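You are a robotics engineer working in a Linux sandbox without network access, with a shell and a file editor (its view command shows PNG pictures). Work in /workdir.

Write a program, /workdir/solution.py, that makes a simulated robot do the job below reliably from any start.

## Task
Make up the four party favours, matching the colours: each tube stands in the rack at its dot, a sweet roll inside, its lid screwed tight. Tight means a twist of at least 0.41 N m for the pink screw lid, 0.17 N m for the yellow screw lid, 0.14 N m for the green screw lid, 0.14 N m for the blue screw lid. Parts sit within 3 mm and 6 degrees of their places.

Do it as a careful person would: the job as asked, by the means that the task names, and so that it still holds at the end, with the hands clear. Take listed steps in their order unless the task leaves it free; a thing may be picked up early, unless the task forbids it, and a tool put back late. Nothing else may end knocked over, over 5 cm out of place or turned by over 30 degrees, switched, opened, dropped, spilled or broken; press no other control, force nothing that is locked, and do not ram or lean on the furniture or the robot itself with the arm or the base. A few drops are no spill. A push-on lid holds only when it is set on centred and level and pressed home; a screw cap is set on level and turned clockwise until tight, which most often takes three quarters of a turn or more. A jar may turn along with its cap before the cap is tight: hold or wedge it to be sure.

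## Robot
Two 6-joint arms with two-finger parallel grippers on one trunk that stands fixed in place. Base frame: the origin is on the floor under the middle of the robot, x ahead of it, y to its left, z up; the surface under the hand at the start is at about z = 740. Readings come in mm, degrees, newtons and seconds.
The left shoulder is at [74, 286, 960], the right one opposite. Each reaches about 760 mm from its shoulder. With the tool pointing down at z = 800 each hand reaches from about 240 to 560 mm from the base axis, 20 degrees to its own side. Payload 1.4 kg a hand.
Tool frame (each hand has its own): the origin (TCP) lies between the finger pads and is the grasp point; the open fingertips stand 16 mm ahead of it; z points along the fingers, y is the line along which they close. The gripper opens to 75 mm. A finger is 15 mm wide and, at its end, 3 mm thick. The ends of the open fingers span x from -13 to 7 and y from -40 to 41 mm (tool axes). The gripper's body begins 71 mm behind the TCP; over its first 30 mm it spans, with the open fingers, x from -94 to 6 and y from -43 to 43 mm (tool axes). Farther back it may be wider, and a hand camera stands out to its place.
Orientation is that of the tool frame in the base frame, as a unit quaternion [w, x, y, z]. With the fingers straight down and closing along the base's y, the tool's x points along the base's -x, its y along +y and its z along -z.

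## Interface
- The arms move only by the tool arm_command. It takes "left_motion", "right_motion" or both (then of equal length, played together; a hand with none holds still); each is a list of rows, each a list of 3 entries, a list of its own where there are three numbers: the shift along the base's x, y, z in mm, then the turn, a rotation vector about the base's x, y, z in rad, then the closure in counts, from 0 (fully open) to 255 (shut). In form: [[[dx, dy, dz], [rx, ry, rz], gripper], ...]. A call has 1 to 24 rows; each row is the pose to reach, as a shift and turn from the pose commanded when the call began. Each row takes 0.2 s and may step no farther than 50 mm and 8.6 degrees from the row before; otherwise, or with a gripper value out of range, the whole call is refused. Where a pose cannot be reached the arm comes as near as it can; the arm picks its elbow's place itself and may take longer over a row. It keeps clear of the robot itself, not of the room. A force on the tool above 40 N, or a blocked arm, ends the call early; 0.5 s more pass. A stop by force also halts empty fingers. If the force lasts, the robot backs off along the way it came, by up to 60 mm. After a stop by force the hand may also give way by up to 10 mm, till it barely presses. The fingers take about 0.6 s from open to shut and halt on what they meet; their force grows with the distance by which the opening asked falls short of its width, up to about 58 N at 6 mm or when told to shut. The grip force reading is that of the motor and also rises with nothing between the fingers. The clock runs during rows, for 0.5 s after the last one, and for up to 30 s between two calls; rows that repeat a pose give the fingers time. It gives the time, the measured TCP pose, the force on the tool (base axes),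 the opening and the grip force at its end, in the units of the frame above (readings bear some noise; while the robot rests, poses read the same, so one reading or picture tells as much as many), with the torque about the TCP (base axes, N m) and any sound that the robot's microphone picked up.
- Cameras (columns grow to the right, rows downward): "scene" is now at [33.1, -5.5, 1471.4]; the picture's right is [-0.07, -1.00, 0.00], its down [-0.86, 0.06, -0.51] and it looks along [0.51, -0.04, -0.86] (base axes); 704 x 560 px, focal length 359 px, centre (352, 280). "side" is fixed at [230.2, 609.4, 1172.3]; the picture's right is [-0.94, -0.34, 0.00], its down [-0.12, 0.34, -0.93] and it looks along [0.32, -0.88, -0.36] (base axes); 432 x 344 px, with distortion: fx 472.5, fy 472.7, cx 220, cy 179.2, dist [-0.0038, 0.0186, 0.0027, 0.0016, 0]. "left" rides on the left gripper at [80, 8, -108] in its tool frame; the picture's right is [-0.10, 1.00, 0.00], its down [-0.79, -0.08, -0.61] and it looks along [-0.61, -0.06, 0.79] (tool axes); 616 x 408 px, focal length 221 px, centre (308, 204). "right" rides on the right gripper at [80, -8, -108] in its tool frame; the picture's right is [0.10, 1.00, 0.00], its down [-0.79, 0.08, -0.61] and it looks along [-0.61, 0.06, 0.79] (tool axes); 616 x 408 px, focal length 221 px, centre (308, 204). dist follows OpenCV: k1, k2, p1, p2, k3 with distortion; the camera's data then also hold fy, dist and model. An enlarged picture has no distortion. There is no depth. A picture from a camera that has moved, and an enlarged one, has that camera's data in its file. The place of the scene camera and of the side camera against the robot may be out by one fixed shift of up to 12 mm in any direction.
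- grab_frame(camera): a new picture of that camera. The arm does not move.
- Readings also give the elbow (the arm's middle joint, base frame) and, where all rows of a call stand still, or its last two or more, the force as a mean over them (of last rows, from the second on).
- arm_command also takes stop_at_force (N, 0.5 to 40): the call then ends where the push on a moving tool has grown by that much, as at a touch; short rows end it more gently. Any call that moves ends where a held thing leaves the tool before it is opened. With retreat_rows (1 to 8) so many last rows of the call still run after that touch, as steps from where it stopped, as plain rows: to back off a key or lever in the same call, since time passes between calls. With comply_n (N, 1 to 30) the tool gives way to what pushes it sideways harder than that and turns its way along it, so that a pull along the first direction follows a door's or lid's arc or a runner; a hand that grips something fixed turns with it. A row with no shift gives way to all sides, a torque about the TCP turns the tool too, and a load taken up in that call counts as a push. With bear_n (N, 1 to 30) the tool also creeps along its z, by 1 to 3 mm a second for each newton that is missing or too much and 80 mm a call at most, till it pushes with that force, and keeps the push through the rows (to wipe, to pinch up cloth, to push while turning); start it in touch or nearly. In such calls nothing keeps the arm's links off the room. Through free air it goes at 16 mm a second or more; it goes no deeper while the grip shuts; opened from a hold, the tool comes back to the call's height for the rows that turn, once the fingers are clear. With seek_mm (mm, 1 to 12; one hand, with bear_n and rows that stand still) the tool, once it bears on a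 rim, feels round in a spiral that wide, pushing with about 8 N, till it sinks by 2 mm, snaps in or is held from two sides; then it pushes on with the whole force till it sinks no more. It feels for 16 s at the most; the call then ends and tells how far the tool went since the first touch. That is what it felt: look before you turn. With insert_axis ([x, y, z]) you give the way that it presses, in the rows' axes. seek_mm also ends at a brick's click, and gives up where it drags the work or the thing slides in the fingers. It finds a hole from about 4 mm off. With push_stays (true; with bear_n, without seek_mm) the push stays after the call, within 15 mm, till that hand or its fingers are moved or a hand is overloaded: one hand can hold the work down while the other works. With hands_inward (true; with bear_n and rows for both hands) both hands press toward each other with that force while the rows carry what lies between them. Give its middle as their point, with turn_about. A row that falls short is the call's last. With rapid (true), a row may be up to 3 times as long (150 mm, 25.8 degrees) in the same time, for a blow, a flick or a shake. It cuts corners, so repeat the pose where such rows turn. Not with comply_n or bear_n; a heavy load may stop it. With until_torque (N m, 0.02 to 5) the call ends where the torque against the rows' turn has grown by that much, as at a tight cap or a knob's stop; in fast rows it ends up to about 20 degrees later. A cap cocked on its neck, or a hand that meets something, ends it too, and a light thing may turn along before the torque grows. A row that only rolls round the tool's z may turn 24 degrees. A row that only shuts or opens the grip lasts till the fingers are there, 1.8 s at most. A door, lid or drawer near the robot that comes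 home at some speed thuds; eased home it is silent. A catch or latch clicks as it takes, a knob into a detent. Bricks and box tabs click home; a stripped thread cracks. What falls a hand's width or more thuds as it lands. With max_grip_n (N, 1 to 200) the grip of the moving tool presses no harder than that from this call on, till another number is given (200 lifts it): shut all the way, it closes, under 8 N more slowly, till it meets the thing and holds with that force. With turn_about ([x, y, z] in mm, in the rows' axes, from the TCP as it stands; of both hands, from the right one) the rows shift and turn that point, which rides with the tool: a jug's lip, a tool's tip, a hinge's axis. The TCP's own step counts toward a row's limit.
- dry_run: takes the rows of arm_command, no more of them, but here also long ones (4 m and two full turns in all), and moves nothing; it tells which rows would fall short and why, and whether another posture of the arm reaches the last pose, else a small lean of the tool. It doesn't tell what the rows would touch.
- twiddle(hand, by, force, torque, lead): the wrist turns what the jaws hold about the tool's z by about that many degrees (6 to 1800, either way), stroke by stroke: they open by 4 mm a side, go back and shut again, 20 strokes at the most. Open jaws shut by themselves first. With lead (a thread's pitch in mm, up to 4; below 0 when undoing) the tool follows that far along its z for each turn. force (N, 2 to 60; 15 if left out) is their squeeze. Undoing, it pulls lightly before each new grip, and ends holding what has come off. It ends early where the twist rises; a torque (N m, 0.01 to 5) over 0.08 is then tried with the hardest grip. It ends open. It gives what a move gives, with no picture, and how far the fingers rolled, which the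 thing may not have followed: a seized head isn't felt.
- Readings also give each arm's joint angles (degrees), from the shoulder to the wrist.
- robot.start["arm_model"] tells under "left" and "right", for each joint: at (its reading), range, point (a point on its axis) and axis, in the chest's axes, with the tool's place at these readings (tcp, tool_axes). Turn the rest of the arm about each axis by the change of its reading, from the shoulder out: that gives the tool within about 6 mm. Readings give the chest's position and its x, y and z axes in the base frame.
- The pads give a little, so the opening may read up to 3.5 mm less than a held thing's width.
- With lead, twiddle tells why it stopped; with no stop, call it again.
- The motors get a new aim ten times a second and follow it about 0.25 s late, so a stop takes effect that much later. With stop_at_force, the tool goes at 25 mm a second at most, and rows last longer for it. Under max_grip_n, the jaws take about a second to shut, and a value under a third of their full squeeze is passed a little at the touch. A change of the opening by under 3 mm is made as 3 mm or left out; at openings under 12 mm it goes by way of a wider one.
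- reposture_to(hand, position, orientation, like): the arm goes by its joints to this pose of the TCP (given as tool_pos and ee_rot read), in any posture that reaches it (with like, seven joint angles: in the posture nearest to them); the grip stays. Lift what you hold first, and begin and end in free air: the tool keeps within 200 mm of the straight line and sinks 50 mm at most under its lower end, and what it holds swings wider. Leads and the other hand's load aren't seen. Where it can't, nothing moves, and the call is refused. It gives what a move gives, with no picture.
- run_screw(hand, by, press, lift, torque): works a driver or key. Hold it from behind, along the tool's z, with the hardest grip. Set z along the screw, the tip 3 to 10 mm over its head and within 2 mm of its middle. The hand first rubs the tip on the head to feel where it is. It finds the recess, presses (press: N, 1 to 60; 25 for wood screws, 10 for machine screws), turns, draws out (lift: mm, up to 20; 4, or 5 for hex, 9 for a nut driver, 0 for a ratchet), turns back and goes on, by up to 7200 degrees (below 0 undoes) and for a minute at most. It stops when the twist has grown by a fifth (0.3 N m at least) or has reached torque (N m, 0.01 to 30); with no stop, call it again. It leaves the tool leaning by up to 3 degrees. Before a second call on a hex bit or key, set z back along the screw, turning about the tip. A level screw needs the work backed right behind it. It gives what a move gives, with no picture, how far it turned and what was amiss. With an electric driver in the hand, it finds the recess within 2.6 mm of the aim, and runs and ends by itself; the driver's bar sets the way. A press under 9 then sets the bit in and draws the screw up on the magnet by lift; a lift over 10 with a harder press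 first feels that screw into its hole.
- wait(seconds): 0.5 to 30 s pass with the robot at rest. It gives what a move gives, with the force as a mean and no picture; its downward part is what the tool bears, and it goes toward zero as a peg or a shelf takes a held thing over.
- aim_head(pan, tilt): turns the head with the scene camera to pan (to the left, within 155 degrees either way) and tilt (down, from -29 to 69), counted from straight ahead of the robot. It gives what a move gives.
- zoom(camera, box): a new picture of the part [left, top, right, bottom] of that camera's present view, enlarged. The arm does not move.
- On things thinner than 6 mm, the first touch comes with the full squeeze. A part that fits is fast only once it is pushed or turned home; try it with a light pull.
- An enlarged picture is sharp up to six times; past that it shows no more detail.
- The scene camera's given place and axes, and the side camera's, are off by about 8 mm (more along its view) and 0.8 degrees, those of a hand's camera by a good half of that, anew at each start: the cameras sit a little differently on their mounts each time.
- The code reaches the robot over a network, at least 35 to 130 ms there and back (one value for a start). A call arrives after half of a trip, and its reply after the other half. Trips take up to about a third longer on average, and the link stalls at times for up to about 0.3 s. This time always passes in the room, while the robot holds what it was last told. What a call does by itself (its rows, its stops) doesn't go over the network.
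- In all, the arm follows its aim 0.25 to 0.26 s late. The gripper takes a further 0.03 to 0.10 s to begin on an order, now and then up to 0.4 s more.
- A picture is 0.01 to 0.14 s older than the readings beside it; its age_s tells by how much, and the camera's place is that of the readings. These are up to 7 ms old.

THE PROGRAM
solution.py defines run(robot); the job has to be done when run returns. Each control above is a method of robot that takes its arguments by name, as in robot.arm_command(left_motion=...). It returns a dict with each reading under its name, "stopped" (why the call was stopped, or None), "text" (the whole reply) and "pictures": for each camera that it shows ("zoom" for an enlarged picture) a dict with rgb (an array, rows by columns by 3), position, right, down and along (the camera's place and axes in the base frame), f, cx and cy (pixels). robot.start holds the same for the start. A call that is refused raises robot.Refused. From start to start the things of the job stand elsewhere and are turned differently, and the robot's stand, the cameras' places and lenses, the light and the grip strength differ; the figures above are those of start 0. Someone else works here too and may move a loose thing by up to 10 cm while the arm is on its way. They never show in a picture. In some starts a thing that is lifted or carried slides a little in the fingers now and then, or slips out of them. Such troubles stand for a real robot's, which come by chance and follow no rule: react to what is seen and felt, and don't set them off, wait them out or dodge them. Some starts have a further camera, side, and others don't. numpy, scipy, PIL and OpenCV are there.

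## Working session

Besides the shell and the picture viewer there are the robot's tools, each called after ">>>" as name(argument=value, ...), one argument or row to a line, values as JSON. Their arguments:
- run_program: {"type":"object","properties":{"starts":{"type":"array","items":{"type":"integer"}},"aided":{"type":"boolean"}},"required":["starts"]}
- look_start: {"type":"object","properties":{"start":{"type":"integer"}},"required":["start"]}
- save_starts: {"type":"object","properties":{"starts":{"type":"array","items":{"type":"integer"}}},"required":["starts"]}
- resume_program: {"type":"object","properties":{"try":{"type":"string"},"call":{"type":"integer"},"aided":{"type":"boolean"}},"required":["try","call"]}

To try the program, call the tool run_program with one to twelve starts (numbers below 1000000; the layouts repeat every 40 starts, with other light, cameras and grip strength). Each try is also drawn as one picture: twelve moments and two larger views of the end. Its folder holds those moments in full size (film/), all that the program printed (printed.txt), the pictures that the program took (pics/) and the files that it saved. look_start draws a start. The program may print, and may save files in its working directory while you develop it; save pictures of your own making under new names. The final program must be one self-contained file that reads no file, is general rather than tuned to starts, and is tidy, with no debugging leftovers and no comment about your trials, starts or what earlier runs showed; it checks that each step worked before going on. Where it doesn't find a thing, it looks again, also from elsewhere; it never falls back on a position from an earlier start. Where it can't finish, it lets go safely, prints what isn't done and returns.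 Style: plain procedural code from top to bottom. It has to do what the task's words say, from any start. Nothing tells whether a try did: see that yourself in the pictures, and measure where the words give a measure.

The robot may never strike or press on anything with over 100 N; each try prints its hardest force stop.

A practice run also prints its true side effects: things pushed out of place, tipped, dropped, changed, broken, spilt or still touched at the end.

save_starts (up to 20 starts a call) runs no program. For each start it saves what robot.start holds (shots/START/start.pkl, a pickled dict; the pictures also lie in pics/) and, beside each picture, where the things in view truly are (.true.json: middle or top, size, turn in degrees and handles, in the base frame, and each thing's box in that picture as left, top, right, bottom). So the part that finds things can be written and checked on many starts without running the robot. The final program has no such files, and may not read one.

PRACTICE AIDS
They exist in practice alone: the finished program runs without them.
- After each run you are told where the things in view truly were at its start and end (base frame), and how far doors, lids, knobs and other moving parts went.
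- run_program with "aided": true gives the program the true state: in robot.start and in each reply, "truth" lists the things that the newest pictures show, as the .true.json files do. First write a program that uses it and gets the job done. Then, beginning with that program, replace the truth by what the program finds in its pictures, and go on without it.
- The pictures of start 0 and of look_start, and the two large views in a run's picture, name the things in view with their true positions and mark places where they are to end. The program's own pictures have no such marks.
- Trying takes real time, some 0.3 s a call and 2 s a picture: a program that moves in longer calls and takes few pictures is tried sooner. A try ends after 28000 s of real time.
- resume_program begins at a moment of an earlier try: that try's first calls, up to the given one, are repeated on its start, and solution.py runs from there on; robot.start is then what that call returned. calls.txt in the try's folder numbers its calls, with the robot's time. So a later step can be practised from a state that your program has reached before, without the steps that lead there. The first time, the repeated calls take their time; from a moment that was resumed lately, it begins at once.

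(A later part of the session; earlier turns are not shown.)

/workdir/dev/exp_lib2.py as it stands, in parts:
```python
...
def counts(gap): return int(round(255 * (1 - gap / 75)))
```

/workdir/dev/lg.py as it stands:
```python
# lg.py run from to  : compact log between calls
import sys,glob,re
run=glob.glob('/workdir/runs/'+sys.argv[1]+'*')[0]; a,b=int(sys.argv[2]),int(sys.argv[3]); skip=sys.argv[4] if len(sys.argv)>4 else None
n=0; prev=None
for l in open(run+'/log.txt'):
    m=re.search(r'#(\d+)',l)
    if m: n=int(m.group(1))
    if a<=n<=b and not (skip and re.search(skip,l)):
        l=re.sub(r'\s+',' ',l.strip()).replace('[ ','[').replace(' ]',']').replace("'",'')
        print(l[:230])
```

```bash
cd /workdir/dev; python3 lg.py 025_start50 535 570 | cut -c1-200
```

```text
SURVEY #536 rack [488.6 -150.2] p:rac[497 -51]1.00 y:rac[491 -117]1.00 g:cap[371 1]0.83 b:lid[285 -127]0.65,rol[263 -324]0.69,tub[462 40]0.75
true green lid [365, 7, 824] y57 t0 | roll [364, 5, 782] y-132 t0 | tube [365, 7, 785] y87 t0
STEP green right room 23 capped -> rack [485.5 -183.1 748.] tilt 0
> approach
#537 850.2 r n2 [259.3 -437.1 1018.9] err [-0.1 0. -0.] 0.2 j6 -31 F [0. -0.5 0.2] Tz 0.0 0.04 gap 58.5 0.0
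#538 855.0 r n21 [371.2 1.7 881.2] err [-0.6 0. -0.8] 0.2 j6 1 F [1.8 2. 0.8] Tz 0.03 0.04 gap 58.5 0.0
fit #539 green capped q0.99 [370.4 1.4 741.9] moved [-1.4 -0.5 1.9] lean [-0. -0.2] lid 75.1 lid [365, 7, 824] y57 t0 | roll [364, 5, 782] y-132 t0 | tube [365, 7, 785] y87 t0
learn r green capped [-1.4 -0.5 1.9] -> [-1.4 -0.5 1.7] [-0. -0.2]
#540 856.1 r n2 [371.2 1. 862.6] err [0.8 -0.1 0.8] 0.2 j6 1 F [0.5 -0.2 0.5] Tz 0.02 0.02 gap 58.5 0.1
> close_in
fit #541 green capped q1.01 [370.7 1.2 741.5] moved [0.3 -0.3 -0.2] lean [0. -0.3] lid 75.1 lid [365, 7, 824] y57 t0 | roll [364, 5, 782] y-132 t0 | tube [365, 7, 785] y87 t0
#542 858.1 r n2 [370.2 0.4 836.8] err [-0.5 -0.3 0.2] 0.2 j6 1 F [-1.3 -1.2 0.] Tz 0.0 0.04 gap 58.5 0.0 {stop_at_force: 20}
#543 860.0 r n3 [371. 1.2 836.7] err [0.8 0.8 -0.] 0.4 j6 2 F [0. -0.3 0.4] Tz 0.02 -0.01 gap 40.0 36.8 {max_grip_n: 40}
> lift
#544 861.4 r n4 [370.9 1. 856.8] err [-0.1 -0.2 -1.9] 0.2 j6 2 F [-0.1 0.6 -2.1] Tz -0.02 0.02 gap 40.0 37.2
fit #545 green capped q1.01 [371.2 2.3 761.7] moved [0.8 1.5 0.1] lean [0.2 -0.4] lid 75.8 lid [366, 7, 845] y57 t0 | roll [364, 6, 803] y-132 t0 | tube [366, 7, 806] y87 t0
> bring_over
#546 863.8 r n8 [352.8 -17. 978.1] err [-0.1 -0.5 1.3] 0.3 j6 2 F [0. 0.1 -1.2] Tz 0.01 0.05 gap 40.0 37.1
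#547 866.9 r n13 [470.2 -187.5 976.5] err [-0.6 0.5 -0.3] 0.8 j6 -46 F [-4.2 -1. -3.6] Tz -0.03 0.02 gap 40.0 36.4
#548 868.7 r n6 [485.7 -184.4 900.1] err [0.4 -0.4 1.] 0.3 j6 -47 F [0.6 0.2 -0.2] Tz -0.02 0.04 gap 40.0 37.0
fit #549 green capped q1.02 [486.2 -183.8 805.] moved [-0.1 0.2 -0.] lean [-0.3 0.5] lid 75.2 lid [478, -175, 890] y82 t0 | roll [478, -177, 848] y-107 t0 | tube [478, -175, 851] y112 t0
fit #549 brown rack q0.75 [485.8 -151.9 739.7] moved [-2.8 -1.2 -0.3] lean [-0.1 0.7]
both: [-0.4 3.4 30.9]
learn r brown rack [-2.8 -1.2 -0.3] -> [-2.5 -1. -0.2] [-0.1 0.7]
> line_up
#550 870.6 r n3 [481.2 -178.8 888.7] err [-0.3 0.5 -0.6] 0.6 j6 -46 F [0.5 0.3 -0.5] Tz 0.03 0.0 gap 40.0 37.0
#551 872.4 r n6 [482.4 -184.1 882.1] err [-0.3 0.2 0.8] 0.5 j6 -46 F [0.3 0.3 -0.7] Tz 0.0 0.0 gap 40.0 36.8
fit #552 green capped q1.11 [482.9 -184. 787.3] moved [0.1 -0.5 0.4] lean [-0.2 0.3] lid 75.5 lid [475, -175, 872] y81 t0 | roll [474, -177, 830] y-108 t0 | tube [475, -175, 833] y112 t0
fit #552 brown rack q0.77 [486.1 -151.4 740.] moved [-0. 0.2 0.2] lean [-0.1 0.6]
both: [0.2 -0.1 13.]
> line_up
#553 874.9 r n6 [483.4 -184.4 873.4] err [0.7 -0.8 -0.2] 0.3 j6 -46 F [0. 0.5 -0.9] Tz -0.01 0.0 gap 40.0 37.2
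fit #554 green capped q1.09 [483.7 -184.3 778.9] moved [-0.1 -0.1 0.3] lean [-0.2 0.3] lid 75.4 lid [476, -175, 864] y81 t0 | roll [475, -178, 821] y-107 t0 | tube [476, -176, 824] y112 t0
fit #554 brown rack q0.74 [485.9 -151.1 740.] moved [-0.2 0.4 -0.] lean [-0.1 0.6]
both: [0.7 0.8 4.6]
#555 877.4 r n6 [481.8 -182.3 873.5] err [-0.9 0.8 0.3] 0.3 j6 -46 F [-0.2 -0.2 0.] Tz -0.02 0.01 gap 40.0 36.4
fit #556 green capped q0.90 [481.1 -184.7 779.2] moved [-0.2 -0.4 0.1] lean [0.6 2.1] lid 75.2 lid [474, -173, 864] y82 t1 | roll [474, -176, 821] y-107 t1 | tube [474, -174, 824] y112 t1
fit #556 brown rack q0.74 [485.9 -151.3 739.7] moved [-0. -0.2 -0.2] lean [-0.1 0.7]
both: [1.1 -1.6 5.1]
#557 880.0 r n6 [483.4 -184.1 873.2] err [1. -0.6 0.3] 0.4 j6 -46 F [0.5 0. 0.5] Tz -0.02 -0.01 gap 40.0 36.6
fit #558 green capped q1.02 [484.8 -183.2 779.] moved [0.2 0.4 0.1] lean [-0.8 -0.2] lid 75.2 lid [476, -175, 864] y81 t1 | roll [476, -177, 821] y-108 t1 | tube [476, -175, 824] y112 t1
fit #558 brown rack q0.75 [485.9 -151.2 739.6] moved [0. 0. -0.2] lean [-0.1 0.6]
both: [-0.6 1.8 5.1]
#559 882.4 r n6 [481.6 -182.2 871.7] err [-1.1 1.1 -1.] 0.2 j6 -46 F [-2.9 -1.6 -0.8] Tz -0.01 0.03 gap 40.0 37.1
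fit #560 green capped q1.08 [481.9 -182.1 777.5] moved [0. 0. 0.1] lean [-0.2 0.2] lid 75.2 lid [474, -173, 862] y82 t0 | roll [473, -175, 819] y-107 t0 | tube [474, -173, 822] y112 t0
fit #560 brown rack q0.74 [486.1 -151.5 739.8] moved [0.2 -0.2 0.2] lean [-0.1 0.6]
both: [-1.7 -1.4 3.4]
#561 885.0 r n6 [483. -183.9 872.9] err [0.1 -0.5 0.1] 0.1 j6 -46 F [1.6 0.5 0.2] Tz 0.03 0.01 gap 40.0 37.3
fit #562 green capped q0.85 [482.2 -187.4 778.8] moved [-0.3 -0.8 0.] lean [0.6 3.] lid 75.0 lid [475, -175, 863] y81 t0 | roll [475, -177, 821] y-107 t0 | tube [476, -175, 824] y112 t0
fit #562 brown rack q0.75 [485.6 -151.5 739.8] moved [-0.5 0. 0.] lean [-0.1 0.8]
both: [3.6 -0.1 4.5]
#563 887.5 r n6 [482.5 -184.9 872.9] err [0.1 -0.9 0.] 0.3 j6 -47 F [-0.1 -0.1 -0.2] Tz 0.0 0.01 gap 40.0 36.5
fit #564 green capped q0.83 [482.5 -186.6 778.8] moved [0. -0.4 -0.] lean [0.1 2.] lid 75.1 lid [475, -176, 863] y81 t2 | roll [475, -177, 821] y-107 t2 | tube [475, -175, 824] y112 t2
fit #564 brown rack q0.74 [485.8 -150.5 739.8] moved [0.2 0.9 0.] lean [-0.1 0.5]
both: [3.6 -0. 4.6]
#565 890.0 r n6 [482.5 -184.2 873.5] err [-0.1 -0.4 0.7] 0.4 j6 -47 F [1.4 1.3 0.4] Tz 0.01 0.01 gap 40.0 36.4
fit #566 green capped q1.10 [484.2 -179.3 779.6] moved [0.3 1.2 0.2] lean [-1. -2.7] lid 75.0 lid [475, -175, 864] y81 t3 | roll [475, -175, 821] y-107 t3 | tube [476, -173, 824] y112 t3
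fit #566 brown rack q0.77 [485.9 -151. 739.7] moved [0.1 -0.5 -0.1] lean [-0. 0.5]
both: [-4.3 0.8 5.6]
TROUBLE #566 the load wont line up with the rack
the load wont line up with the rack; looking again
> put_down
#567 892.4 r n5 [483. -183.8 907.] err [0.6 0.4 -1.5] 0.1 j6 -47 F [-0.8 0.9 -0.4] Tz 0.01 0.04 gap 40.0 36.7
> set_on_table
#568 894.1 r n5 [478.4 -184.8 964.2] err [0.2 0.4 0.2] 0.6 j6 -47 F [-1.6 -1.4 -1.6] Tz -0.01 0.05 gap 40.0 37.2
#569 897.7 r n15 [360.4 -8.9 963.4] err [-0.2 0.1 -0.6] 0.4 j6 34 F [2.3 2.4 0.6] Tz 0.04 0.0 gap 40.0 37.0
#570 899.7 r n7 [371.1 0.7 866.] err [-0.2 -0.7 2.] 0.3 j6 34 F [-1.6 -2.4 -0.6] Tz 0.0 0.02 gap 40.0 36.5
```

```bash
cd /workdir/dev; python3 show.py 025_start61 2 0.9 869 871 873 875; python3 lg.py 025_start61 905 1124 '^#|>|learn|true|capped q' | cut -c1-120
```

```text
#906 1430.3 l n4 [417.8 92.4 892.4] err [-0.8 -0.2 -0.] 0.3 j6 39 F [1.2 -0.7 -1.7] Tz 0.04 -0.03 gap 39.8 35.0
#907 1434.3 l n17 [603.9 32.7 897.] err [-0.1 0.5 1.6] 0.1 j6 -32 F [-4.3 1.5 -1.] Tz 0.06 -0.02 gap 39.8 34.6
fit #908 brown rack q0.82 [583.1 -68.4 738.] moved [0.3 -0.2 -2.] lean [-0. 0.]
both: [0.4 1. 33.5]
#909 1435.8 l n3 [606.8 37.4 882.8] err [-0.2 0.8 -0.9] 0.3 j6 -32 F [-1.7 1. -0.4] Tz 0.03 -0.02 gap 39.8 35.0
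#910 1437.6 l n6 [604.8 33.2 874.8] err [-0. 1.1 -1.] 0.3 j6 -32 F [-0.3 0. -1.2] Tz -0.03 -0.01 gap 39.8 35.0
fit #911 brown rack q0.57 [582.4 -70.3 740.4] moved [-0.6 -1.7 2.1] lean [0.1 0.2]
both: [3.8 -0.3 9.8]
#912 1440.1 l n6 [601.4 29.1 868.3] err [-1.5 -1.2 -1.1] 0.1 j6 -31 F [3.6 -0.4 0.6] Tz 0.0 0.01 gap 39.8 34.7
TROUBLE #913 the brown rack isnt where it was
fit #913 brown rack q0.32 [581.8 -70.8 740.3] moved [-0.6 -0.6 -0.1] lean [0. 0.1]
the brown rack isnt where it was; looking again
#914 1442.4 l n5 [603. 28.5 904.6] err [1.6 -0.5 1.2] 0.4 j6 -31 F [6.9 -1.9 1.1] Tz 0.01 -0.04 gap 39.8 34.9
#915 1445.7 l n12 [425.7 98.1 860.6] err [0.6 -0. -0.1] 0.4 j6 -76 F [5.3 -0.9 -1.6] Tz 0.05 -0.01 gap 39.8 34.8
#917 1446.9 l n2 [425. 98.4 850.1] err [-0.3 -0.1 0.9] 0.2 j6 -76 F [-1. -0.4 0.5] Tz 0.02 -0.04 gap 39.8 34.9
#918 1449.4 l n16 [425.3 97.7 831.] err [0.3 -0.7 25.9] 0.7 j6 -76 F [0.8 0. 0.2] Tz 0.04 0.01 gap 39.8 35.2 {stop_at_fo
#919 1451.0 l n5 [424.9 97. 830.2] err [-0.4 -0.8 3.2] 0.4 j6 -76 F [-1.8 2. 4.8] Tz 0.01 -0.05 gap 39.8 34.3
#920 1452.3 l n4 [425. 96.6 830.9] err [0.1 -0.4 -2.3] 0.3 j6 -76 F [-0.1 0.1 1.9] Tz -0.01 -0.01 gap 39.8 34.4
#921 1453.5 l n2 [425.4 97.7 830.] err [0.4 1.1 -0.9] 0.7 j6 -76 F [0.5 -0.2 0.] Tz 0.04 0.03 gap 54.7 0.0
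#922 1455.1 l n5 [424.6 97.8 874.8] err [-0.8 0.1 -0.7] 0.2 j6 -76 F [1.1 -0.2 -1.] Tz -0.02 0.0 gap 54.7 0.2
#923 1460.3 l n23 [263.5 429. 1013.6] err [1.5 0.9 -0.7] 0.4 j6 -34 F [1.3 -0.7 0.7] Tz 0.0 -0.01 gap 54.7 0.1
#924 1461.5 l n3 [249.2 432.7 1021.6] err [0.2 -0.5 0.9] 0.4 j6 -31 F [2. 0.8 2.] Tz -0.03 0.01 gap 54.7 0.0
#933 1469.8 r n12 [266.1 -157.1 1002.2] err [0.2 -0.6 2.2] 0.3 j6 30 F [-0.6 -0.2 -1.3] Tz -0.01 -0.02 gap 62.2 0.0
#935 1473.0 r n12 [249. -427.8 1016.7] err [0.6 1.5 -2.3] 0.7 j6 -31 F [1.4 -0.9 0.9] Tz -0.04 0.0 gap 62.2 0.0
SURVEY #935 rack [582.8 -68.2] p:rac[559 -164]1.00 y:rac[575 -100]1.00 g:rac[590 -36]1.00 b:cap[424 94]0.81
#936 1474.7 l n2 [248.8 432.6 1021.7] err [-0.3 -0. -0.1] 0.0 j6 -31 F [-0.3 -0.5 -0.3] Tz -0.02 -0.04 gap 58.8 0.0
#937 1479.9 l n23 [426. 121.8 889.7] err [-1.4 -0.2 0.7] 0.2 j6 -74 F [-1.7 0.7 0.2] Tz 0.0 -0.03 gap 58.8 0.1
#938 1481.1 l n3 [426.1 100.6 882.9] err [0.7 0. -0.] 0.3 j6 -76 F [-0.4 -0.5 1.3] Tz 0.02 -0.05 gap 58.8 0.1
#940 1482.3 l n2 [425.7 98.3 860.7] err [-0.6 0.6 0.] 0.4 j6 -77 F [-0.3 0.8 0.6] Tz 0.02 -0.05 gap 58.8 0.0
#942 1484.4 l n3 [425.7 98.1 832.7] err [-0.1 0.3 0.6] 0.4 j6 -77 F [-1.1 0.6 0.5] Tz 0.02 -0.04 gap 58.8 0.0 {stop_at_f
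#943 1486.4 l n3 [425.3 97.5 832.5] err [-0.3 -0.6 -0.2] 0.2 j6 -77 F [-0.1 1.3 0.8] Tz 0.0 0.0 gap 39.8 35.4 {max_grip_
#944 1487.8 l n4 [425.8 98.2 852.4] err [0.4 0.7 -2.] 0.2 j6 -77 F [-0.2 -0.4 -2.1] Tz 0.02 0.02 gap 39.8 34.8
#946 1489.4 l n4 [426.2 98.4 891.] err [0.4 0.2 -1.5] 0.2 j6 -77 F [0.1 -0.1 -1.5] Tz 0.01 -0.02 gap 39.8 34.8
#947 1492.5 l n12 [604.2 30.1 898.5] err [-0.1 -1.5 1.4] 0.3 j6 -32 F [-8.5 3.5 -0.6] Tz 0.01 -0.04 gap 39.8 35.2
fit #948 brown rack q0.86 [581.2 -70.2 738.1] moved [-1.5 -2.1 -1.9] lean [0. -0.]
both: [0.6 -0.9 33.]
#949 1494.0 l n3 [604.2 34.9 885.3] err [-1.1 0.4 -0.5] 0.6 j6 -32 F [-2.2 0.5 -0.6] Tz 0.01 -0.02 gap 39.8 34.7
#950 1495.8 l n6 [604.2 31.5 876.9] err [1.1 1.5 -0.8] 0.3 j6 -32 F [3.1 0.2 -1.2] Tz -0.02 -0.04 gap 39.8 34.9
fit #951 brown rack q0.57 [581.4 -70.7 738.8] moved [-0.1 -0.7 0.4] lean [-0.1 -0.2]
both: [3.4 0.8 11.1]
#952 1498.3 l n6 [602.7 28.1 870.4] err [-0.9 0. 0.] 0.5 j6 -32 F [3.6 -1.5 -1.] Tz -0.01 -0.01 gap 39.8 35.1
fit #953 brown rack q0.52 [581.4 -70.8 739.9] moved [0.1 0.1 1.1] lean [0.1 0.3]
both: [-0.3 0.3 4.4]
#954 1501.2 l n8 [603.8 26.9 862.3] err [1.2 -1.1 7.3] 0.6 j6 -32 F [1.3 2. 6.6] Tz 0.02 -0.03 gap 39.8 35.4
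TROUBLE #955 the brown rack isnt where it was
fit #955 brown rack q0.29 [581.3 -70.1 738.3] moved [-0.2 0.4 -1.6] lean [-0.1 -0.1]
sunk 11 CAUGHT
#956 1503.4 l n4 [603.3 26.7 868.5] err [-0.5 -0.2 -7.3] 0.2 j6 -32 F [-2.6 -0.1 -1.3] Tz 0.01 0.0 gap 39.8 35.0
fit #957 brown rack q0.47 [581.5 -70.7 740.1] moved [0.1 0.1 0.2] lean [0.1 0.3]
both: [-1.4 -0.2 2.5]
#958 1505.9 l n6 [603.5 28.9 870.7] err [-1. 0.4 0.1] 0.6 j6 -31 F [3. -0.8 -0.5] Tz 0.0 -0.02 gap 39.8 34.7
fit #959 brown rack q0.50 [581.3 -70.6 740.1] moved [-0.1 0.1 0.] lean [0.1 0.3]
both: [0.4 0.7 4.7]
#960 1508.5 l n6 [605.6 28.9 873.] err [1.1 0.5 2.5] 0.1 j6 -31 F [0.1 0.5 0.6] Tz 0.01 0.01 gap 39.8 35.0
fit #961 brown rack q0.77 [581.4 -70.1 739.8] moved [0.1 0.7 -0.3] lean [0.1 0.5]
both: [-0.8 -1.7 7.5]
#962 1511.1 l n6 [604.1 29.4 869.] err [-0.3 -0.1 -1.] 0.1 j6 -31 F [0.7 -0.2 -0.4] Tz -0.03 0.02 gap 39.8 35.1
fit #963 brown rack q0.42 [581.2 -70.5 739.5] moved [-0.3 -0.6 -0.3] lean [0.1 0.2]
both: [-0.1 -0.6 3.4]
#964 1513.8 l n7 [604.8 28. 861.4] err [0.8 -1.4 6.8] 0.9 j6 -31 F [-0.6 1.8 6.8] Tz -0.02 -0.05 gap 39.8 35.2
TROUBLE #965 the brown rack isnt where it was
fit #965 brown rack q0.31 [581. -69.8 737.8] moved [-0.4 0.4 -1.7] lean [-0.1 -0.2]
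sunk 11 CAUGHT
#966 1515.9 l n4 [603.7 28.6 867.2] err [-1.1 0.6 -8.2] 0.6 j6 -31 F [-0.2 -0.4 -0.9] Tz 0.0 -0.01 gap 39.8 35.2
TROUBLE #967 the brown rack isnt where it was
fit #967 brown rack q0.32 [581.2 -70.6 739.5] moved [-0. -0.2 -0.] lean [0.1 0.1]
the brown rack isnt where it was; looking again
#968 1518.2 l n5 [604.4 28.8 901.3] err [0.7 0.2 -0.8] 0.3 j6 -31 F [3.9 -1.2 -0.6] Tz -0.01 0.01 gap 39.8 35.1
#969 1521.3 l n12 [421.2 97. 883.4] err [-0.4 0.6 1.] 0.8 j6 1 F [1.1 -0.5 -1.7] Tz -0.03 0.02 gap 39.8 35.0
#970 1522.5 l n3 [421. 95.6 863.1] err [-0.6 -0.8 0.7] 0.4 j6 2 F [-0.4 -0.6 0.5] Tz -0.02 -0.01 gap 39.8 35.1
#972 1523.7 l n2 [420.9 96.4 850.] err [-0.5 -0.1 -0.6] 0.1 j6 2 F [-1.8 1. 0.9] Tz 0.01 0.02 gap 39.8 35.1
#973 1526.0 l n16 [423.9 95.9 833.] err [2.9 -0.5 28.] 0.6 j6 2 F [1.1 -1.4 -0.5] Tz 0.03 -0.01 gap 39.8 34.7 {stop_at_f
#974 1527.6 l n5 [424.6 93.9 832.3] err [0.7 -2.1 3.3] 0.7 j6 2 F [-2.3 1.8 3.6] Tz 0.0 0.0 gap 39.8 35.0
#975 1529.0 l n4 [425.3 95.3 832.8] err [0.7 1.5 -2.4] 0.2 j6 2 F [-0.4 -0.2 -0.1] Tz 0.03 0.0 gap 39.8 35.1
#976 1530.2 l n2 [425. 94.5 832.7] err [-0.3 -0.8 -0.1] 0.1 j6 2 F [-0.8 0.6 0.3] Tz 0.03 0.01 gap 54.7 0.1
#977 1531.8 l n5 [423.4 95.2 876.] err [-1.6 0.7 -2.1] 0.5 j6 2 F [0.3 0.2 -0.8] Tz -0.03 0.0 gap 54.7 0.1
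#978 1536.0 l n18 [250. 433.8 1021.] err [1.4 0.4 0.3] 0.2 j6 -31 F [-1. -0.5 -0.7] Tz -0.03 -0.04 gap 54.7 0.1
#987 1544.6 r n12 [265.9 -157.5 1001.5] err [-0. -1. 1.5] 0.6 j6 30 F [-0.2 -0.7 -0.3] Tz 0.0 -0.02 gap 62.2 0.1
#989 1547.7 r n12 [248.2 -428.4 1016.4] err [-0.1 0.9 -2.6] 1.0 j6 -31 F [0. 1. -1.] Tz -0.02 0.01 gap 62.2 0.1
SURVEY #989 rack [582.8 -68.2] p:rac[559 -164]1.00 y:rac[574 -100]1.00 g:rac[590 -36]1.00 b:cap[429 92]0.81
#990 1549.5 l n2 [249.6 433.9 1021.2] err [-0.5 -0. 0.] 0.0 j6 -31 F [0.8 1. 1.3] Tz -0.01 -0.02 gap 58.8 0.0
#991 1553.7 l n18 [422.9 89. 883.6] err [-3.2 -0.1 0.2] 0.4 j6 85 F [-2.6 1.9 -0.2] Tz 0.03 -0.02 gap 58.8 0.2
#993 1554.9 l n2 [427. 87.1 861.5] err [0.4 -0.5 0.2] 0.1 j6 85 F [1.2 -0.7 1.7] Tz 0.02 -0.01 gap 58.8 0.0
#995 1557.0 l n3 [427.3 89.6 833.7] err [0.4 1.7 0.4] 0.3 j6 85 F [0. -0.4 0.9] Tz 0.0 -0.03 gap 58.8 0.1 {stop_at_force
#996 1559.0 l n3 [427.2 89.9 832.9] err [-0.1 0.3 -0.8] 0.1 j6 85 F [-0.4 -0.2 0.1] Tz 0.01 0.0 gap 39.8 33.7 {max_grip_
#997 1560.3 l n4 [427. 89.2 853.9] err [-0.2 -0.7 -0.9] 0.3 j6 84 F [0.4 -0.4 -1.6] Tz 0.02 -0.01 gap 39.8 33.7
#999 1562.0 l n4 [427.6 90.2 894.] err [0.6 0.9 0.1] 0.2 j6 84 F [0.1 -0.4 -1.5] Tz -0.04 -0.02 gap 39.8 34.4
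#1000 1566.0 l n17 [603.6 28.6 896.] err [0.2 -0.7 0.1] 0.2 j6 0 F [-6.3 4.5 -0.6] Tz 0.02 0.0 gap 39.8 33.9
fit #1001 brown rack q0.85 [582.8 -66.8 739.6] moved [0.2 1.3 -0.4] lean [0.4 -0.2]
both: [-1.9 0.5 29.9]
#1002 1567.4 l n3 [605. 35.4 884.7] err [-0.6 0.6 -1.4] 0.7 j6 -1 F [1.8 -2. -0.4] Tz 0.07 0.0 gap 39.8 34.0
#1003 1569.2 l n6 [603.3 29.4 880.3] err [-0. -0.9 2.2] 0.6 j6 -1 F [0.8 0.4 1.4] Tz -0.01 -0.05 gap 39.8 34.1
fit #1004 brown rack q0.84 [580.8 -69. 739.9] moved [-1.9 -2.1 0.2] lean [0.5 -0.2]
both: [1.6 -1.7 14.1]
#1005 1571.3 l n6 [601.3 29.3 870.1] err [-0.6 0.8 -0.7] 0.3 j6 0 F [-1.1 0.4 -0.6] Tz -0.01 -0.01 gap 39.8 34.1
fit #1006 brown rack q0.57 [580.7 -69.3 739.9] moved [-0.1 -0.3 -0.] lean [0.4 -0.1]
both: [0.6 1.5 4.6]
#1007 1573.8 l n6 [602.5 28.1 869.3] err [-0.5 0.3 -0.7] 0.7 j6 0 F [1.7 -0.7 0.5] Tz 0.01 0.01 gap 39.8 33.7
fit #1008 brown rack q0.60 [581.1 -69. 739.8] moved [0.4 0.3 -0.] lean [0.4 -0.1]
both: [0.4 1.4 3.8]
#1009 1576.4 l n6 [603.8 27.8 872.2] err [0.7 -0.3 2.2] 0.5 j6 -1 F [0.9 -0.7 0.5] Tz -0.01 -0.05 gap 39.8 33.5
fit #1010 brown rack q0.92 [580.4 -69.4 739.8] moved [-0.7 -0.4 -0.] lean [0.4 -0.2]
both: [0.3 -2.1 6.5]
#1011 1578.5 l n6 [601.4 27.4 869.4] err [-0.8 -0.2 -0.9] 0.1 j6 0 F [1.6 -0.7 0.6] Tz -0.01 0.0 gap 39.8 34.0
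fit #1012 brown rack q0.57 [581. -69.2 739.6] moved [0.6 0.3 -0.2] lean [0.4 -0.2]
both: [-0.8 1.4 3.9]
#1013 1581.0 l n6 [604. 27.3 868.8] err [1. -0.3 -1.2] 0.1 j6 0 F [-3.4 1.5 0.2] Tz -0.03 -0.03 gap 39.8 34.1
fit #1014 brown rack q0.82 [580.6 -69.4 739.7] moved [-0.4 -0.2 0.1] lean [0.4 -0.1]
both: [0.2 -1.6 3.5]
#1015 1583.2 l n6 [601.4 28.3 869.8] err [-1. 0.6 -0.1] 0.3 j6 0 F [0.8 -1.1 0.1] Tz -0.02 0.0 gap 39.8 34.0
fit #1016 brown rack q0.60 [581. -68.9 739.8] moved [0.3 0.4 0.1] lean [0.3 -0.2]
both: [0.3 1.8 4.2]
#1017 1585.9 l n6 [603.7 27.1 870.6] err [0.7 -0.8 0.5] 0.3 j6 0 F [0.8 0.3 -0.3] Tz -0.02 -0.01 gap 39.8 34.3
fit #1018 brown rack q0.87 [580.7 -68.9 739.6] moved [-0.2 -0. -0.2] lean [0.4 -0.3]
both: [-0.7 -1.7 5.]
TROUBLE #1018 the load wont line up with the rack
the load wont line up with the rack; looking again
#1019 1587.8 l n5 [604.5 26.4 904.5] err [0.8 -0.7 -1.1] 0.1 j6 0 F [-0.8 1.2 -2.1] Tz -0.04 -0.05 gap 39.8 33.8
#1020 1590.9 l n12 [427.8 92.6 861.8] err [1.5 0.2 0.1] 0.3 j6 38 F [2. -1. -1.2] Tz -0.04 0.01 gap 39.8 34.2
#1022 1592.2 l n2 [424.2 92. 850.8] err [-1.8 -0.2 0.7] 0.1 j6 39 F [1.5 -0.9 0.3] Tz -0.01 -0.01 gap 39.8 34.0
#1023 1594.6 l n16 [425.6 91.9 833.1] err [1.5 -0.2 27.3] 0.9 j6 39 F [1.7 -2.2 0.4] Tz -0.03 0.03 gap 39.8 33.5 {stop_a
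#1024 1596.2 l n5 [426.9 92.9 831.8] err [1.3 1.1 2.7] 0.4 j6 39 F [-3.9 1.9 5.6] Tz 0.0 0.0 gap 39.8 34.1
#1025 1597.6 l n4 [426.7 92.6 832.7] err [-0.2 -0.3 -2.1] 0.2 j6 38 F [-1.5 0.3 -0.3] Tz 0.02 -0.03 gap 39.8 34.2
#1026 1598.8 l n2 [424.6 93.1 830.4] err [-2.1 0.5 -2.4] 0.8 j6 39 F [1.5 -1.2 0.1] Tz 0.01 0.02 gap 54.7 0.0
#1027 1600.4 l n5 [424.5 92.4 875.9] err [-0.1 -0.7 0.1] 0.3 j6 39 F [0.4 0.5 -0.2] Tz 0.06 -0.03 gap 54.7 0.1
#1028 1604.6 l n18 [249.7 433.2 1021.1] err [1.1 -0.3 0.4] 0.2 j6 -32 F [1.1 -0.5 0.9] Tz -0.02 0.0 gap 54.7 0.0
#1037 1612.8 r n12 [266.3 -156.9 1000.4] err [0.4 -0.4 0.4] 0.3 j6 30 F [-1. -0.4 -0.8] Tz 0.02 0.01 gap 62.2 0.0
#1039 1616.0 r n12 [247.5 -429.6 1018.3] err [-0.9 -0.3 -0.7] 0.3 j6 -32 F [2.9 -0.4 2.] Tz -0.07 0.03 gap 62.2 0.1
SURVEY #1039 rack [582.8 -68.2] p:rac[559 -164]1.00 y:rac[575 -100]1.00 g:rac[590 -36]1.00 b:cap[430 93]0.81
#1040 1617.8 l n2 [249.7 433.1 1020.9] err [0.1 0. -0.1] 0.0 j6 -32 F [-0.4 -0.2 0.1] Tz -0.01 0.01 gap 58.8 0.2
#1041 1622.0 l n18 [424.8 93.4 884.3] err [-0.2 1.4 1.3] 0.5 j6 37 F [-1.6 1.8 0.5] Tz -0.01 -0.02 gap 58.8 0.0
#1043 1623.2 l n2 [425. 90.3 862.2] err [-0.5 -0.7 0.8] 0.3 j6 38 F [0.1 -0.2 1.7] Tz -0.04 -0.01 gap 58.8 0.0
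#1045 1625.3 l n3 [425. 90.1 832.8] err [0.4 -0.8 -0.3] 0.3 j6 39 F [-0.8 0.1 0.9] Tz -0.03 0.0 gap 58.8 0.2 {stop_at_fo
#1046 1627.3 l n3 [424.9 90.4 832.6] err [-0.1 0.3 -0.2] 0.2 j6 39 F [-0.3 0.2 2.3] Tz -0.03 0.0 gap 39.8 34.2 {max_grip
#1047 1628.7 l n4 [423.8 91.3 852.7] err [-1.1 1. -1.9] 0.3 j6 39 F [-0.1 0.5 -2.2] Tz 0.02 0.01 gap 39.8 34.7
#1049 1630.3 l n4 [424.3 91.1 894.3] err [0.5 -0.3 1.5] 0.4 j6 38 F [3. -2.3 -1.2] Tz -0.01 0.01 gap 39.8 34.5
#1050 1634.3 l n17 [604.1 32.3 892.6] err [-0. 0.2 -3.4] 0.4 j6 -32 F [6.5 -1.5 0.1] Tz 0.05 0.03 gap 39.8 33.9
fit #1051 brown rack q0.82 [583.9 -68.6 739.7] moved [1. -0.4 -0.3] lean [-0.1 0.1]
both: [1.6 2.8 27.]
#1052 1635.9 l n3 [606.9 36.7 886.2] err [-0.8 0.2 0.7] 0.7 j6 -32 F [-1.5 0.5 0.] Tz 0.02 -0.02 gap 39.8 34.1
#1053 1637.7 l n6 [606.1 31.6 878.5] err [0.6 -0.4 1.1] 0.5 j6 -32 F [-3. 0.6 -0.7] Tz -0.05 0.01 gap 39.8 34.2
fit #1054 brown rack q0.74 [583.2 -70. 740.7] moved [-0.5 -1.3 1.1] lean [0. 0.2]
both: [0.8 -4.5 12.4]
#1055 1640.2 l n6 [601.4 32.1 876.9] err [-1.1 0.6 -1.3] 0.2 j6 -32 F [4.1 -1.1 -0.8] Tz -0.03 -0.01 gap 39.8 34.8
fit #1056 brown rack q0.72 [582.3 -70.9 741.] moved [-0.8 -0.9 0.3] lean [0.1 0.3]
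both: [1.8 1.7 10.8]
#1057 1642.7 l n6 [603.5 30.4 872.4] err [0.4 0.1 1.7] 0.3 j6 -31 F [1. -0.2 0.4] Tz -0.03 -0.02 gap 39.8 34.2
fit #1058 brown rack q0.70 [581.8 -70.6 740.2] moved [-0.5 0.3 -0.8] lean [0.1 0.3]
both: [-0. -0.5 7.1]
#1059 1645.8 l n9 [603.9 28.7 859.4] err [0.4 -1.6 5.2] 0.7 j6 -31 F [-1.9 1.9 6.3] Tz 0.01 -0.01 gap 39.8 33.9
TROUBLE #1060 the brown rack isnt where it was
fit #1060 brown rack q0.28 [581.5 -70. 738.3] moved [-0.4 0.2 -1.9] lean [-0.2 -0.3]
sunk 11 CAUGHT
#1061 1647.9 l n4 [603.1 29. 867.7] err [-0.9 0.2 -7.4] 0.4 j6 -31 F [-1. -0.2 -1.1] Tz 0.0 -0.01 gap 39.8 34.5
TROUBLE #1062 the brown rack isnt where it was
fit #1062 brown rack q0.35 [581.5 -70.7 739.8] moved [-0.3 -0.3 -0.4] lean [0. 0.1]
the brown rack isnt where it was; looking again
#1063 1650.2 l n5 [603.9 29. 903.2] err [0.8 0.1 0.6] 0.4 j6 -31 F [4.4 -1. -0.4] Tz -0.03 -0.02 gap 39.8 34.1
#1064 1653.3 l n12 [432.2 98.5 860.6] err [1.2 1.1 -0.7] 0.6 j6 -77 F [1.6 -0.6 -1.4] Tz 0.01 0.0 gap 39.8 34.3
#1066 1654.5 l n2 [430.1 97.3 853.] err [-0.9 -0.3 3.4] 0.3 j6 -77 F [0. 0.2 -0.4] Tz -0.03 -0.03 gap 39.8 34.4
#1067 1656.9 l n16 [429.5 96.8 831.2] err [-0.6 -0.5 23.2] 0.5 j6 -76 F [2.4 0.2 1.] Tz 0.05 0.03 gap 39.8 33.8 {stop_at
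#1068 1658.5 l n5 [429.1 96.6 830.2] err [-0.4 -0.3 3.] 0.5 j6 -77 F [1.2 1.2 6.2] Tz 0.01 -0.01 gap 39.8 34.2
#1069 1659.9 l n4 [429. 95.6 831.2] err [-0.1 -1. -2.] 0.2 j6 -76 F [2. 0.3 2.1] Tz 0.01 -0.01 gap 39.8 34.3
#1070 1661.1 l n2 [428.7 95.7 830.6] err [-0.2 0.1 -0.5] 0.3 j6 -76 F [2.3 -0.2 -0.3] Tz -0.02 0.0 gap 55.0 0.0
#1071 1662.7 l n5 [429.6 96.6 875.6] err [0.9 0.9 -0.4] 0.1 j6 -76 F [1.5 -0.3 -0.8] Tz 0.0 0.0 gap 55.0 0.0
#1072 1667.9 l n23 [276.5 423.1 1008.3] err [2.4 -0.2 -0.3] 0.4 j6 -35 F [-0.2 0.4 -1.7] Tz 0.0 -0.02 gap 55.0 0.1
#1073 1669.1 l n3 [248.2 432.7 1019.4] err [-0.4 -0.8 -1.3] 0.5 j6 -32 F [0.3 0. -1.1] Tz 0.01 -0.03 gap 55.0 0.1
#1082 1677.1 r n12 [266.2 -157.4 999.6] err [0.3 -1. -0.4] 0.4 j6 30 F [-0.2 -0.3 -0.4] Tz 0.02 -0.01 gap 62.2 0.1
#1084 1680.3 r n12 [247.7 -427.8 1019.8] err [-0.7 1.5 0.8] 0.4 j6 -31 F [3. -1.5 1.6] Tz -0.03 0.02 gap 62.2 0.0
SURVEY #1084 rack [582.8 -68.2] p:rac[559 -164]1.00 y:rac[574 -100]1.00 g:rac[590 -36]1.00 b:cap[429 93]0.80
#1085 1682.1 l n2 [247.8 432.7 1020.5] err [-0.5 -0.1 0.8] 0.4 j6 -31 F [0.5 1.4 1.5] Tz -0.02 0.03 gap 58.8 0.1
#1086 1687.3 l n23 [430.9 122.4 890.2] err [-0.6 1.6 0.8] 0.3 j6 -73 F [-1.7 0.6 0.] Tz 0.02 -0.02 gap 58.8 0.0
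#1087 1688.5 l n3 [429.7 99.1 883.6] err [-0.1 0. 0.2] 0.2 j6 -75 F [-2.5 0. -0.4] Tz 0.01 0.0 gap 58.8 0.0
#1089 1689.7 l n2 [430.3 96.6 860.3] err [-0. 0.4 -0.1] 0.2 j6 -75 F [0.1 -0.3 0.7] Tz 0.0 -0.04 gap 58.8 0.1
#1091 1691.8 l n3 [430.3 97. 833.3] err [0.5 0.6 1.2] 0.3 j6 -76 F [-1.5 0.6 0.8] Tz 0.0 -0.01 gap 58.8 0.1 {stop_at_for
#1092 1693.7 l n3 [430.1 96. 833.3] err [-0.2 -1. 0.] 0.2 j6 -75 F [-1.2 1. 0.6] Tz 0.01 0.04 gap 39.8 34.4 {max_grip_n:
#1093 1695.1 l n4 [428.6 96.2 851.9] err [-1.5 0.2 -3.4] 0.1 j6 -75 F [1.1 -0.1 -2.4] Tz 0.03 0.01 gap 39.8 33.9
#1095 1696.7 l n4 [428.8 96.9 891.8] err [0.1 0.7 -0.1] 0.1 j6 -75 F [0.2 0.8 -1.2] Tz -0.02 -0.02 gap 39.8 34.1
#1096 1700.7 l n17 [603.3 28.6 897.3] err [0.6 -1. 0.7] 0.3 j6 0 F [-8.2 4.1 -2.7] Tz -0.04 -0.06 gap 39.8 33.9
fit #1097 brown rack q0.86 [581.6 -69.2 739.1] moved [-1. -1.1 -0.9] lean [0.4 -0.2]
both: [0.9 -1.2 31.]
#1098 1702.2 l n3 [602.6 33.1 884.2] err [-1.3 0.3 -2.2] 0.7 j6 0 F [3.8 -1.2 -1.2] Tz 0.02 -0.01 gap 39.8 34.4
#1099 1704.0 l n6 [601.2 29.2 877.7] err [-0.4 0.8 -0.7] 0.5 j6 -1 F [3.9 -1.3 -0.4] Tz -0.01 0.0 gap 39.8 34.4
fit #1100 brown rack q0.83 [581. -69.4 740.7] moved [-0.7 -0.2 1.5] lean [0.3 -0.1]
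both: [1.2 0.7 10.4]
#1101 1706.0 l n6 [601.4 27.2 874.6] err [-0. -1. 2.8] 0.4 j6 0 F [1.5 0. -0.5] Tz 0.0 0.01 gap 39.8 34.4
fit #1102 brown rack q0.82 [580.5 -68.9 740.2] moved [-0.5 0.5 -0.4] lean [0.4 -0.2]
both: [-1.3 -1.2 8.1]
#1103 1708.1 l n6 [602.5 28.2 871.6] err [0.9 -0.3 0.5] 0.2 j6 0 F [0.8 -0.7 0.5] Tz 0.0 -0.01 gap 39.8 34.3
fit #1104 brown rack q0.85 [580.6 -69.1 740.1] moved [0.1 -0.2 -0.2] lean [0.4 -0.2]
both: [-0. -0.1 5.3]
#1105 1710.5 l n8 [601.6 28.3 856.] err [-0.8 -0. 0.8] 0.2 j6 0 F [0.3 -0.3 0.6] Tz -0.01 -0.03 gap 39.8 34.2
fit #1106 brown rack q0.57 [580.8 -68.9 739.7] moved [0.2 0.3 -0.4] lean [0.5 -0.]
both: [-1. -1.4 -10.4]
sunk 11 free
#1107 1713.4 l n8 [601.5 28.5 840.] err [0.1 0.2 -0.5] 0.2 j6 0 F [-0.7 1.2 1.1] Tz 0.02 -0.01 gap 39.8 34.0
fit #1108 brown rack q0.57 [580.8 -68.6 739.5] moved [0. 0.3 -0.2] lean [0.5 -0.]
both: [-1. -2. -26.3]
sunk 26.0 free
#1109 1715.3 l n2 [601.4 28.2 838.9] err [-0.1 -0.3 -1.1] 0.2 j6 0 F [2.6 -1.8 -1.6] Tz -0.03 0.02 gap 54.7 0.1
#1110 1716.9 l n5 [603.4 28.2 883.8] err [2. 0. -0.6] 0.4 j6 0 F [-4.4 1.8 -1.3] Tz 0.0 -0.02 gap 54.7 0.1
#1111 1718.5 l n5 [602.1 27.4 924.2] err [-1.2 -0.9 0.4] 0.1 j6 0 F [-0.7 0.5 -0.9] Tz 0.0 0.02 gap 54.7 0.0
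#1112 1723.7 l n23 [270.4 434.5 1018.1] err [2.1 1. 1.5] 0.3 j6 -30 F [-0.4 -0.9 -1.5] Tz -0.02 -0.02 gap 54.7 0.1
#1113 1724.7 l n2 [248.2 433.3 1022.2] err [-0.3 -0.3 1.4] 0.4 j6 -32 F [2. 1.4 0.9] Tz 0.04 -0.03 gap 54.7 0.0
#1122 1732.0 r n12 [265.9 -157.1 999.5] err [-0. -0.7 -0.5] 0.8 j6 29 F [-0.2 -0.1 -1.4] Tz 0.01 0.01 gap 62.2 0.0
#1124 1735.2 r n12 [249.4 -430.3 1018.2] err [1.1 -1. -0.8] 0.8 j6 -31 F [0.7 -1. 0.4] Tz 0.0 0.02 gap 62.2 0.0
SURVEY #1124 rack [582.8 -68.1] p:rac[559 -164]1.00 y:rac[575 -100]1.00 g:rac[590 -36]1.00 b:rac[606 27]1.00
All four favours are tight and stand in the rack.
```

View /workdir/dev/m.png

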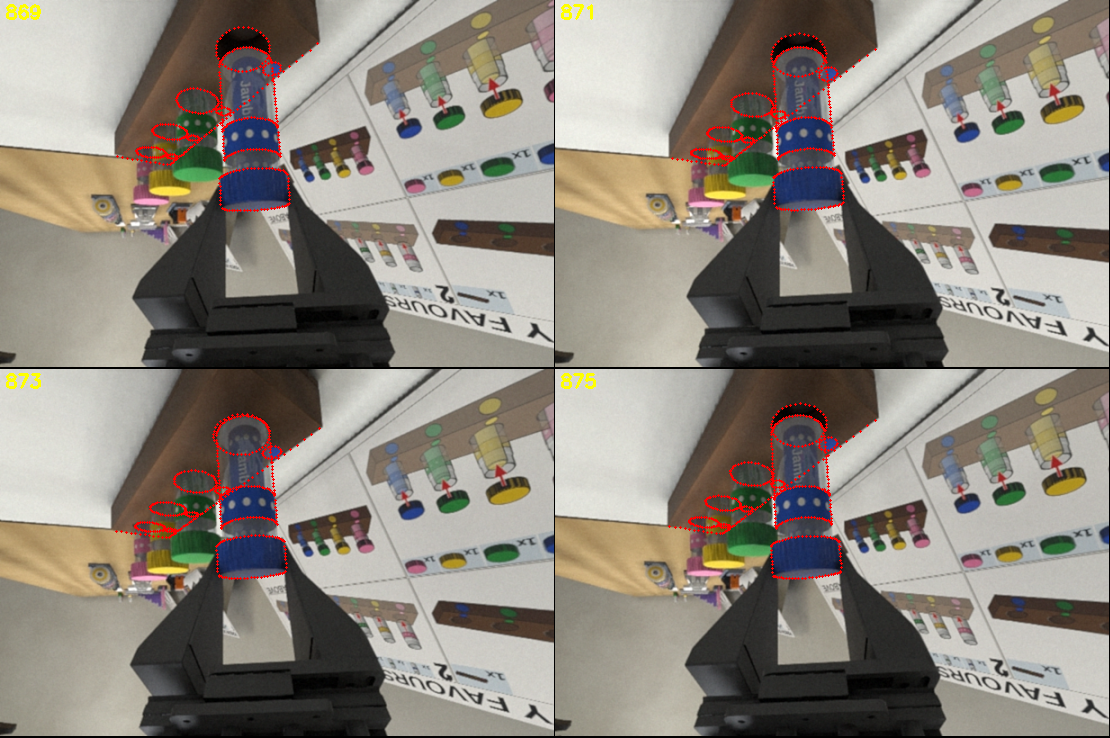

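```bash
cd /workdir/dev; cat > osc.py <<'E'
import sys,glob,re,numpy as np
pairs={}; counts={}
for run in sorted(glob.glob('/workdir/runs/'+sys.argv[1]+'*')):
    seq=None; kind=None; n=0
    for l in open(run+'/log.txt'):
        if l.startswith('STEP'): w=l.split(); kind=w[5]; n=0
        if l.startswith(' >'):
            if seq and n==2:
                counts.setdefault(kind,[]).append(len(seq))
                for i,(a,b) in enumerate(zip(seq,seq[1:])): pairs.setdefault((kind,min(i,1)),[]).append((a,b))
            seq=None
            if 'line_up' in l: seq=[]; n+=1
        if 'both:' in l and seq is not None:
            seq.append(np.array([float(v) for v in re.findall(r'-?\d+\.?\d*',l)])-[0,0,4.5])
for k,v in sorted(pairs.items()):
    v=np.array(v); a,b=v[:,0,:2].ravel(),v[:,1,:2].ravel()
    s=a@b/(a@a); az,bz=v[:,0,2],v[:,1,2]
    print(k,len(v),'slope %.2f rms a %.2f b %.2f resid %.2f'%(s,a.std(),b.std(),(b-s*a).std()),' z slope %.2f'%(az@bz/(az@az)), 'rms %.2f'%bz.std())
for k,v in counts.items(): print(k,np.bincount(v))
E
python3 osc.py 02[25]
```

```text
('capped', 0) 64 slope -0.38 rms a 0.98 b 0.90 resid 0.82  z slope -0.22 rms 1.05
('capped', 1) 85 slope -0.38 rms a 1.15 b 1.04 resid 0.94  z slope -0.40 rms 1.21
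('lid', 0) 56 slope -0.37 rms a 0.89 b 0.73 resid 0.66  z slope -0.59 rms 0.92
('lid', 1) 61 slope -0.42 rms a 1.04 b 0.86 resid 0.75  z slope -0.40 rms 0.91
('roll', 0) 23 slope -0.35 rms a 1.24 b 0.75 resid 0.60  z slope -0.39 rms 1.08
('roll', 1) 6 slope -0.25 rms a 1.10 b 0.81 resid 0.76  z slope -0.20 rms 1.28
roll [ 0 52 18  4  1]
lid [ 0 19 24 17  5  7  2  1]
capped [ 0 24 25 15 10  8  4  2]
```

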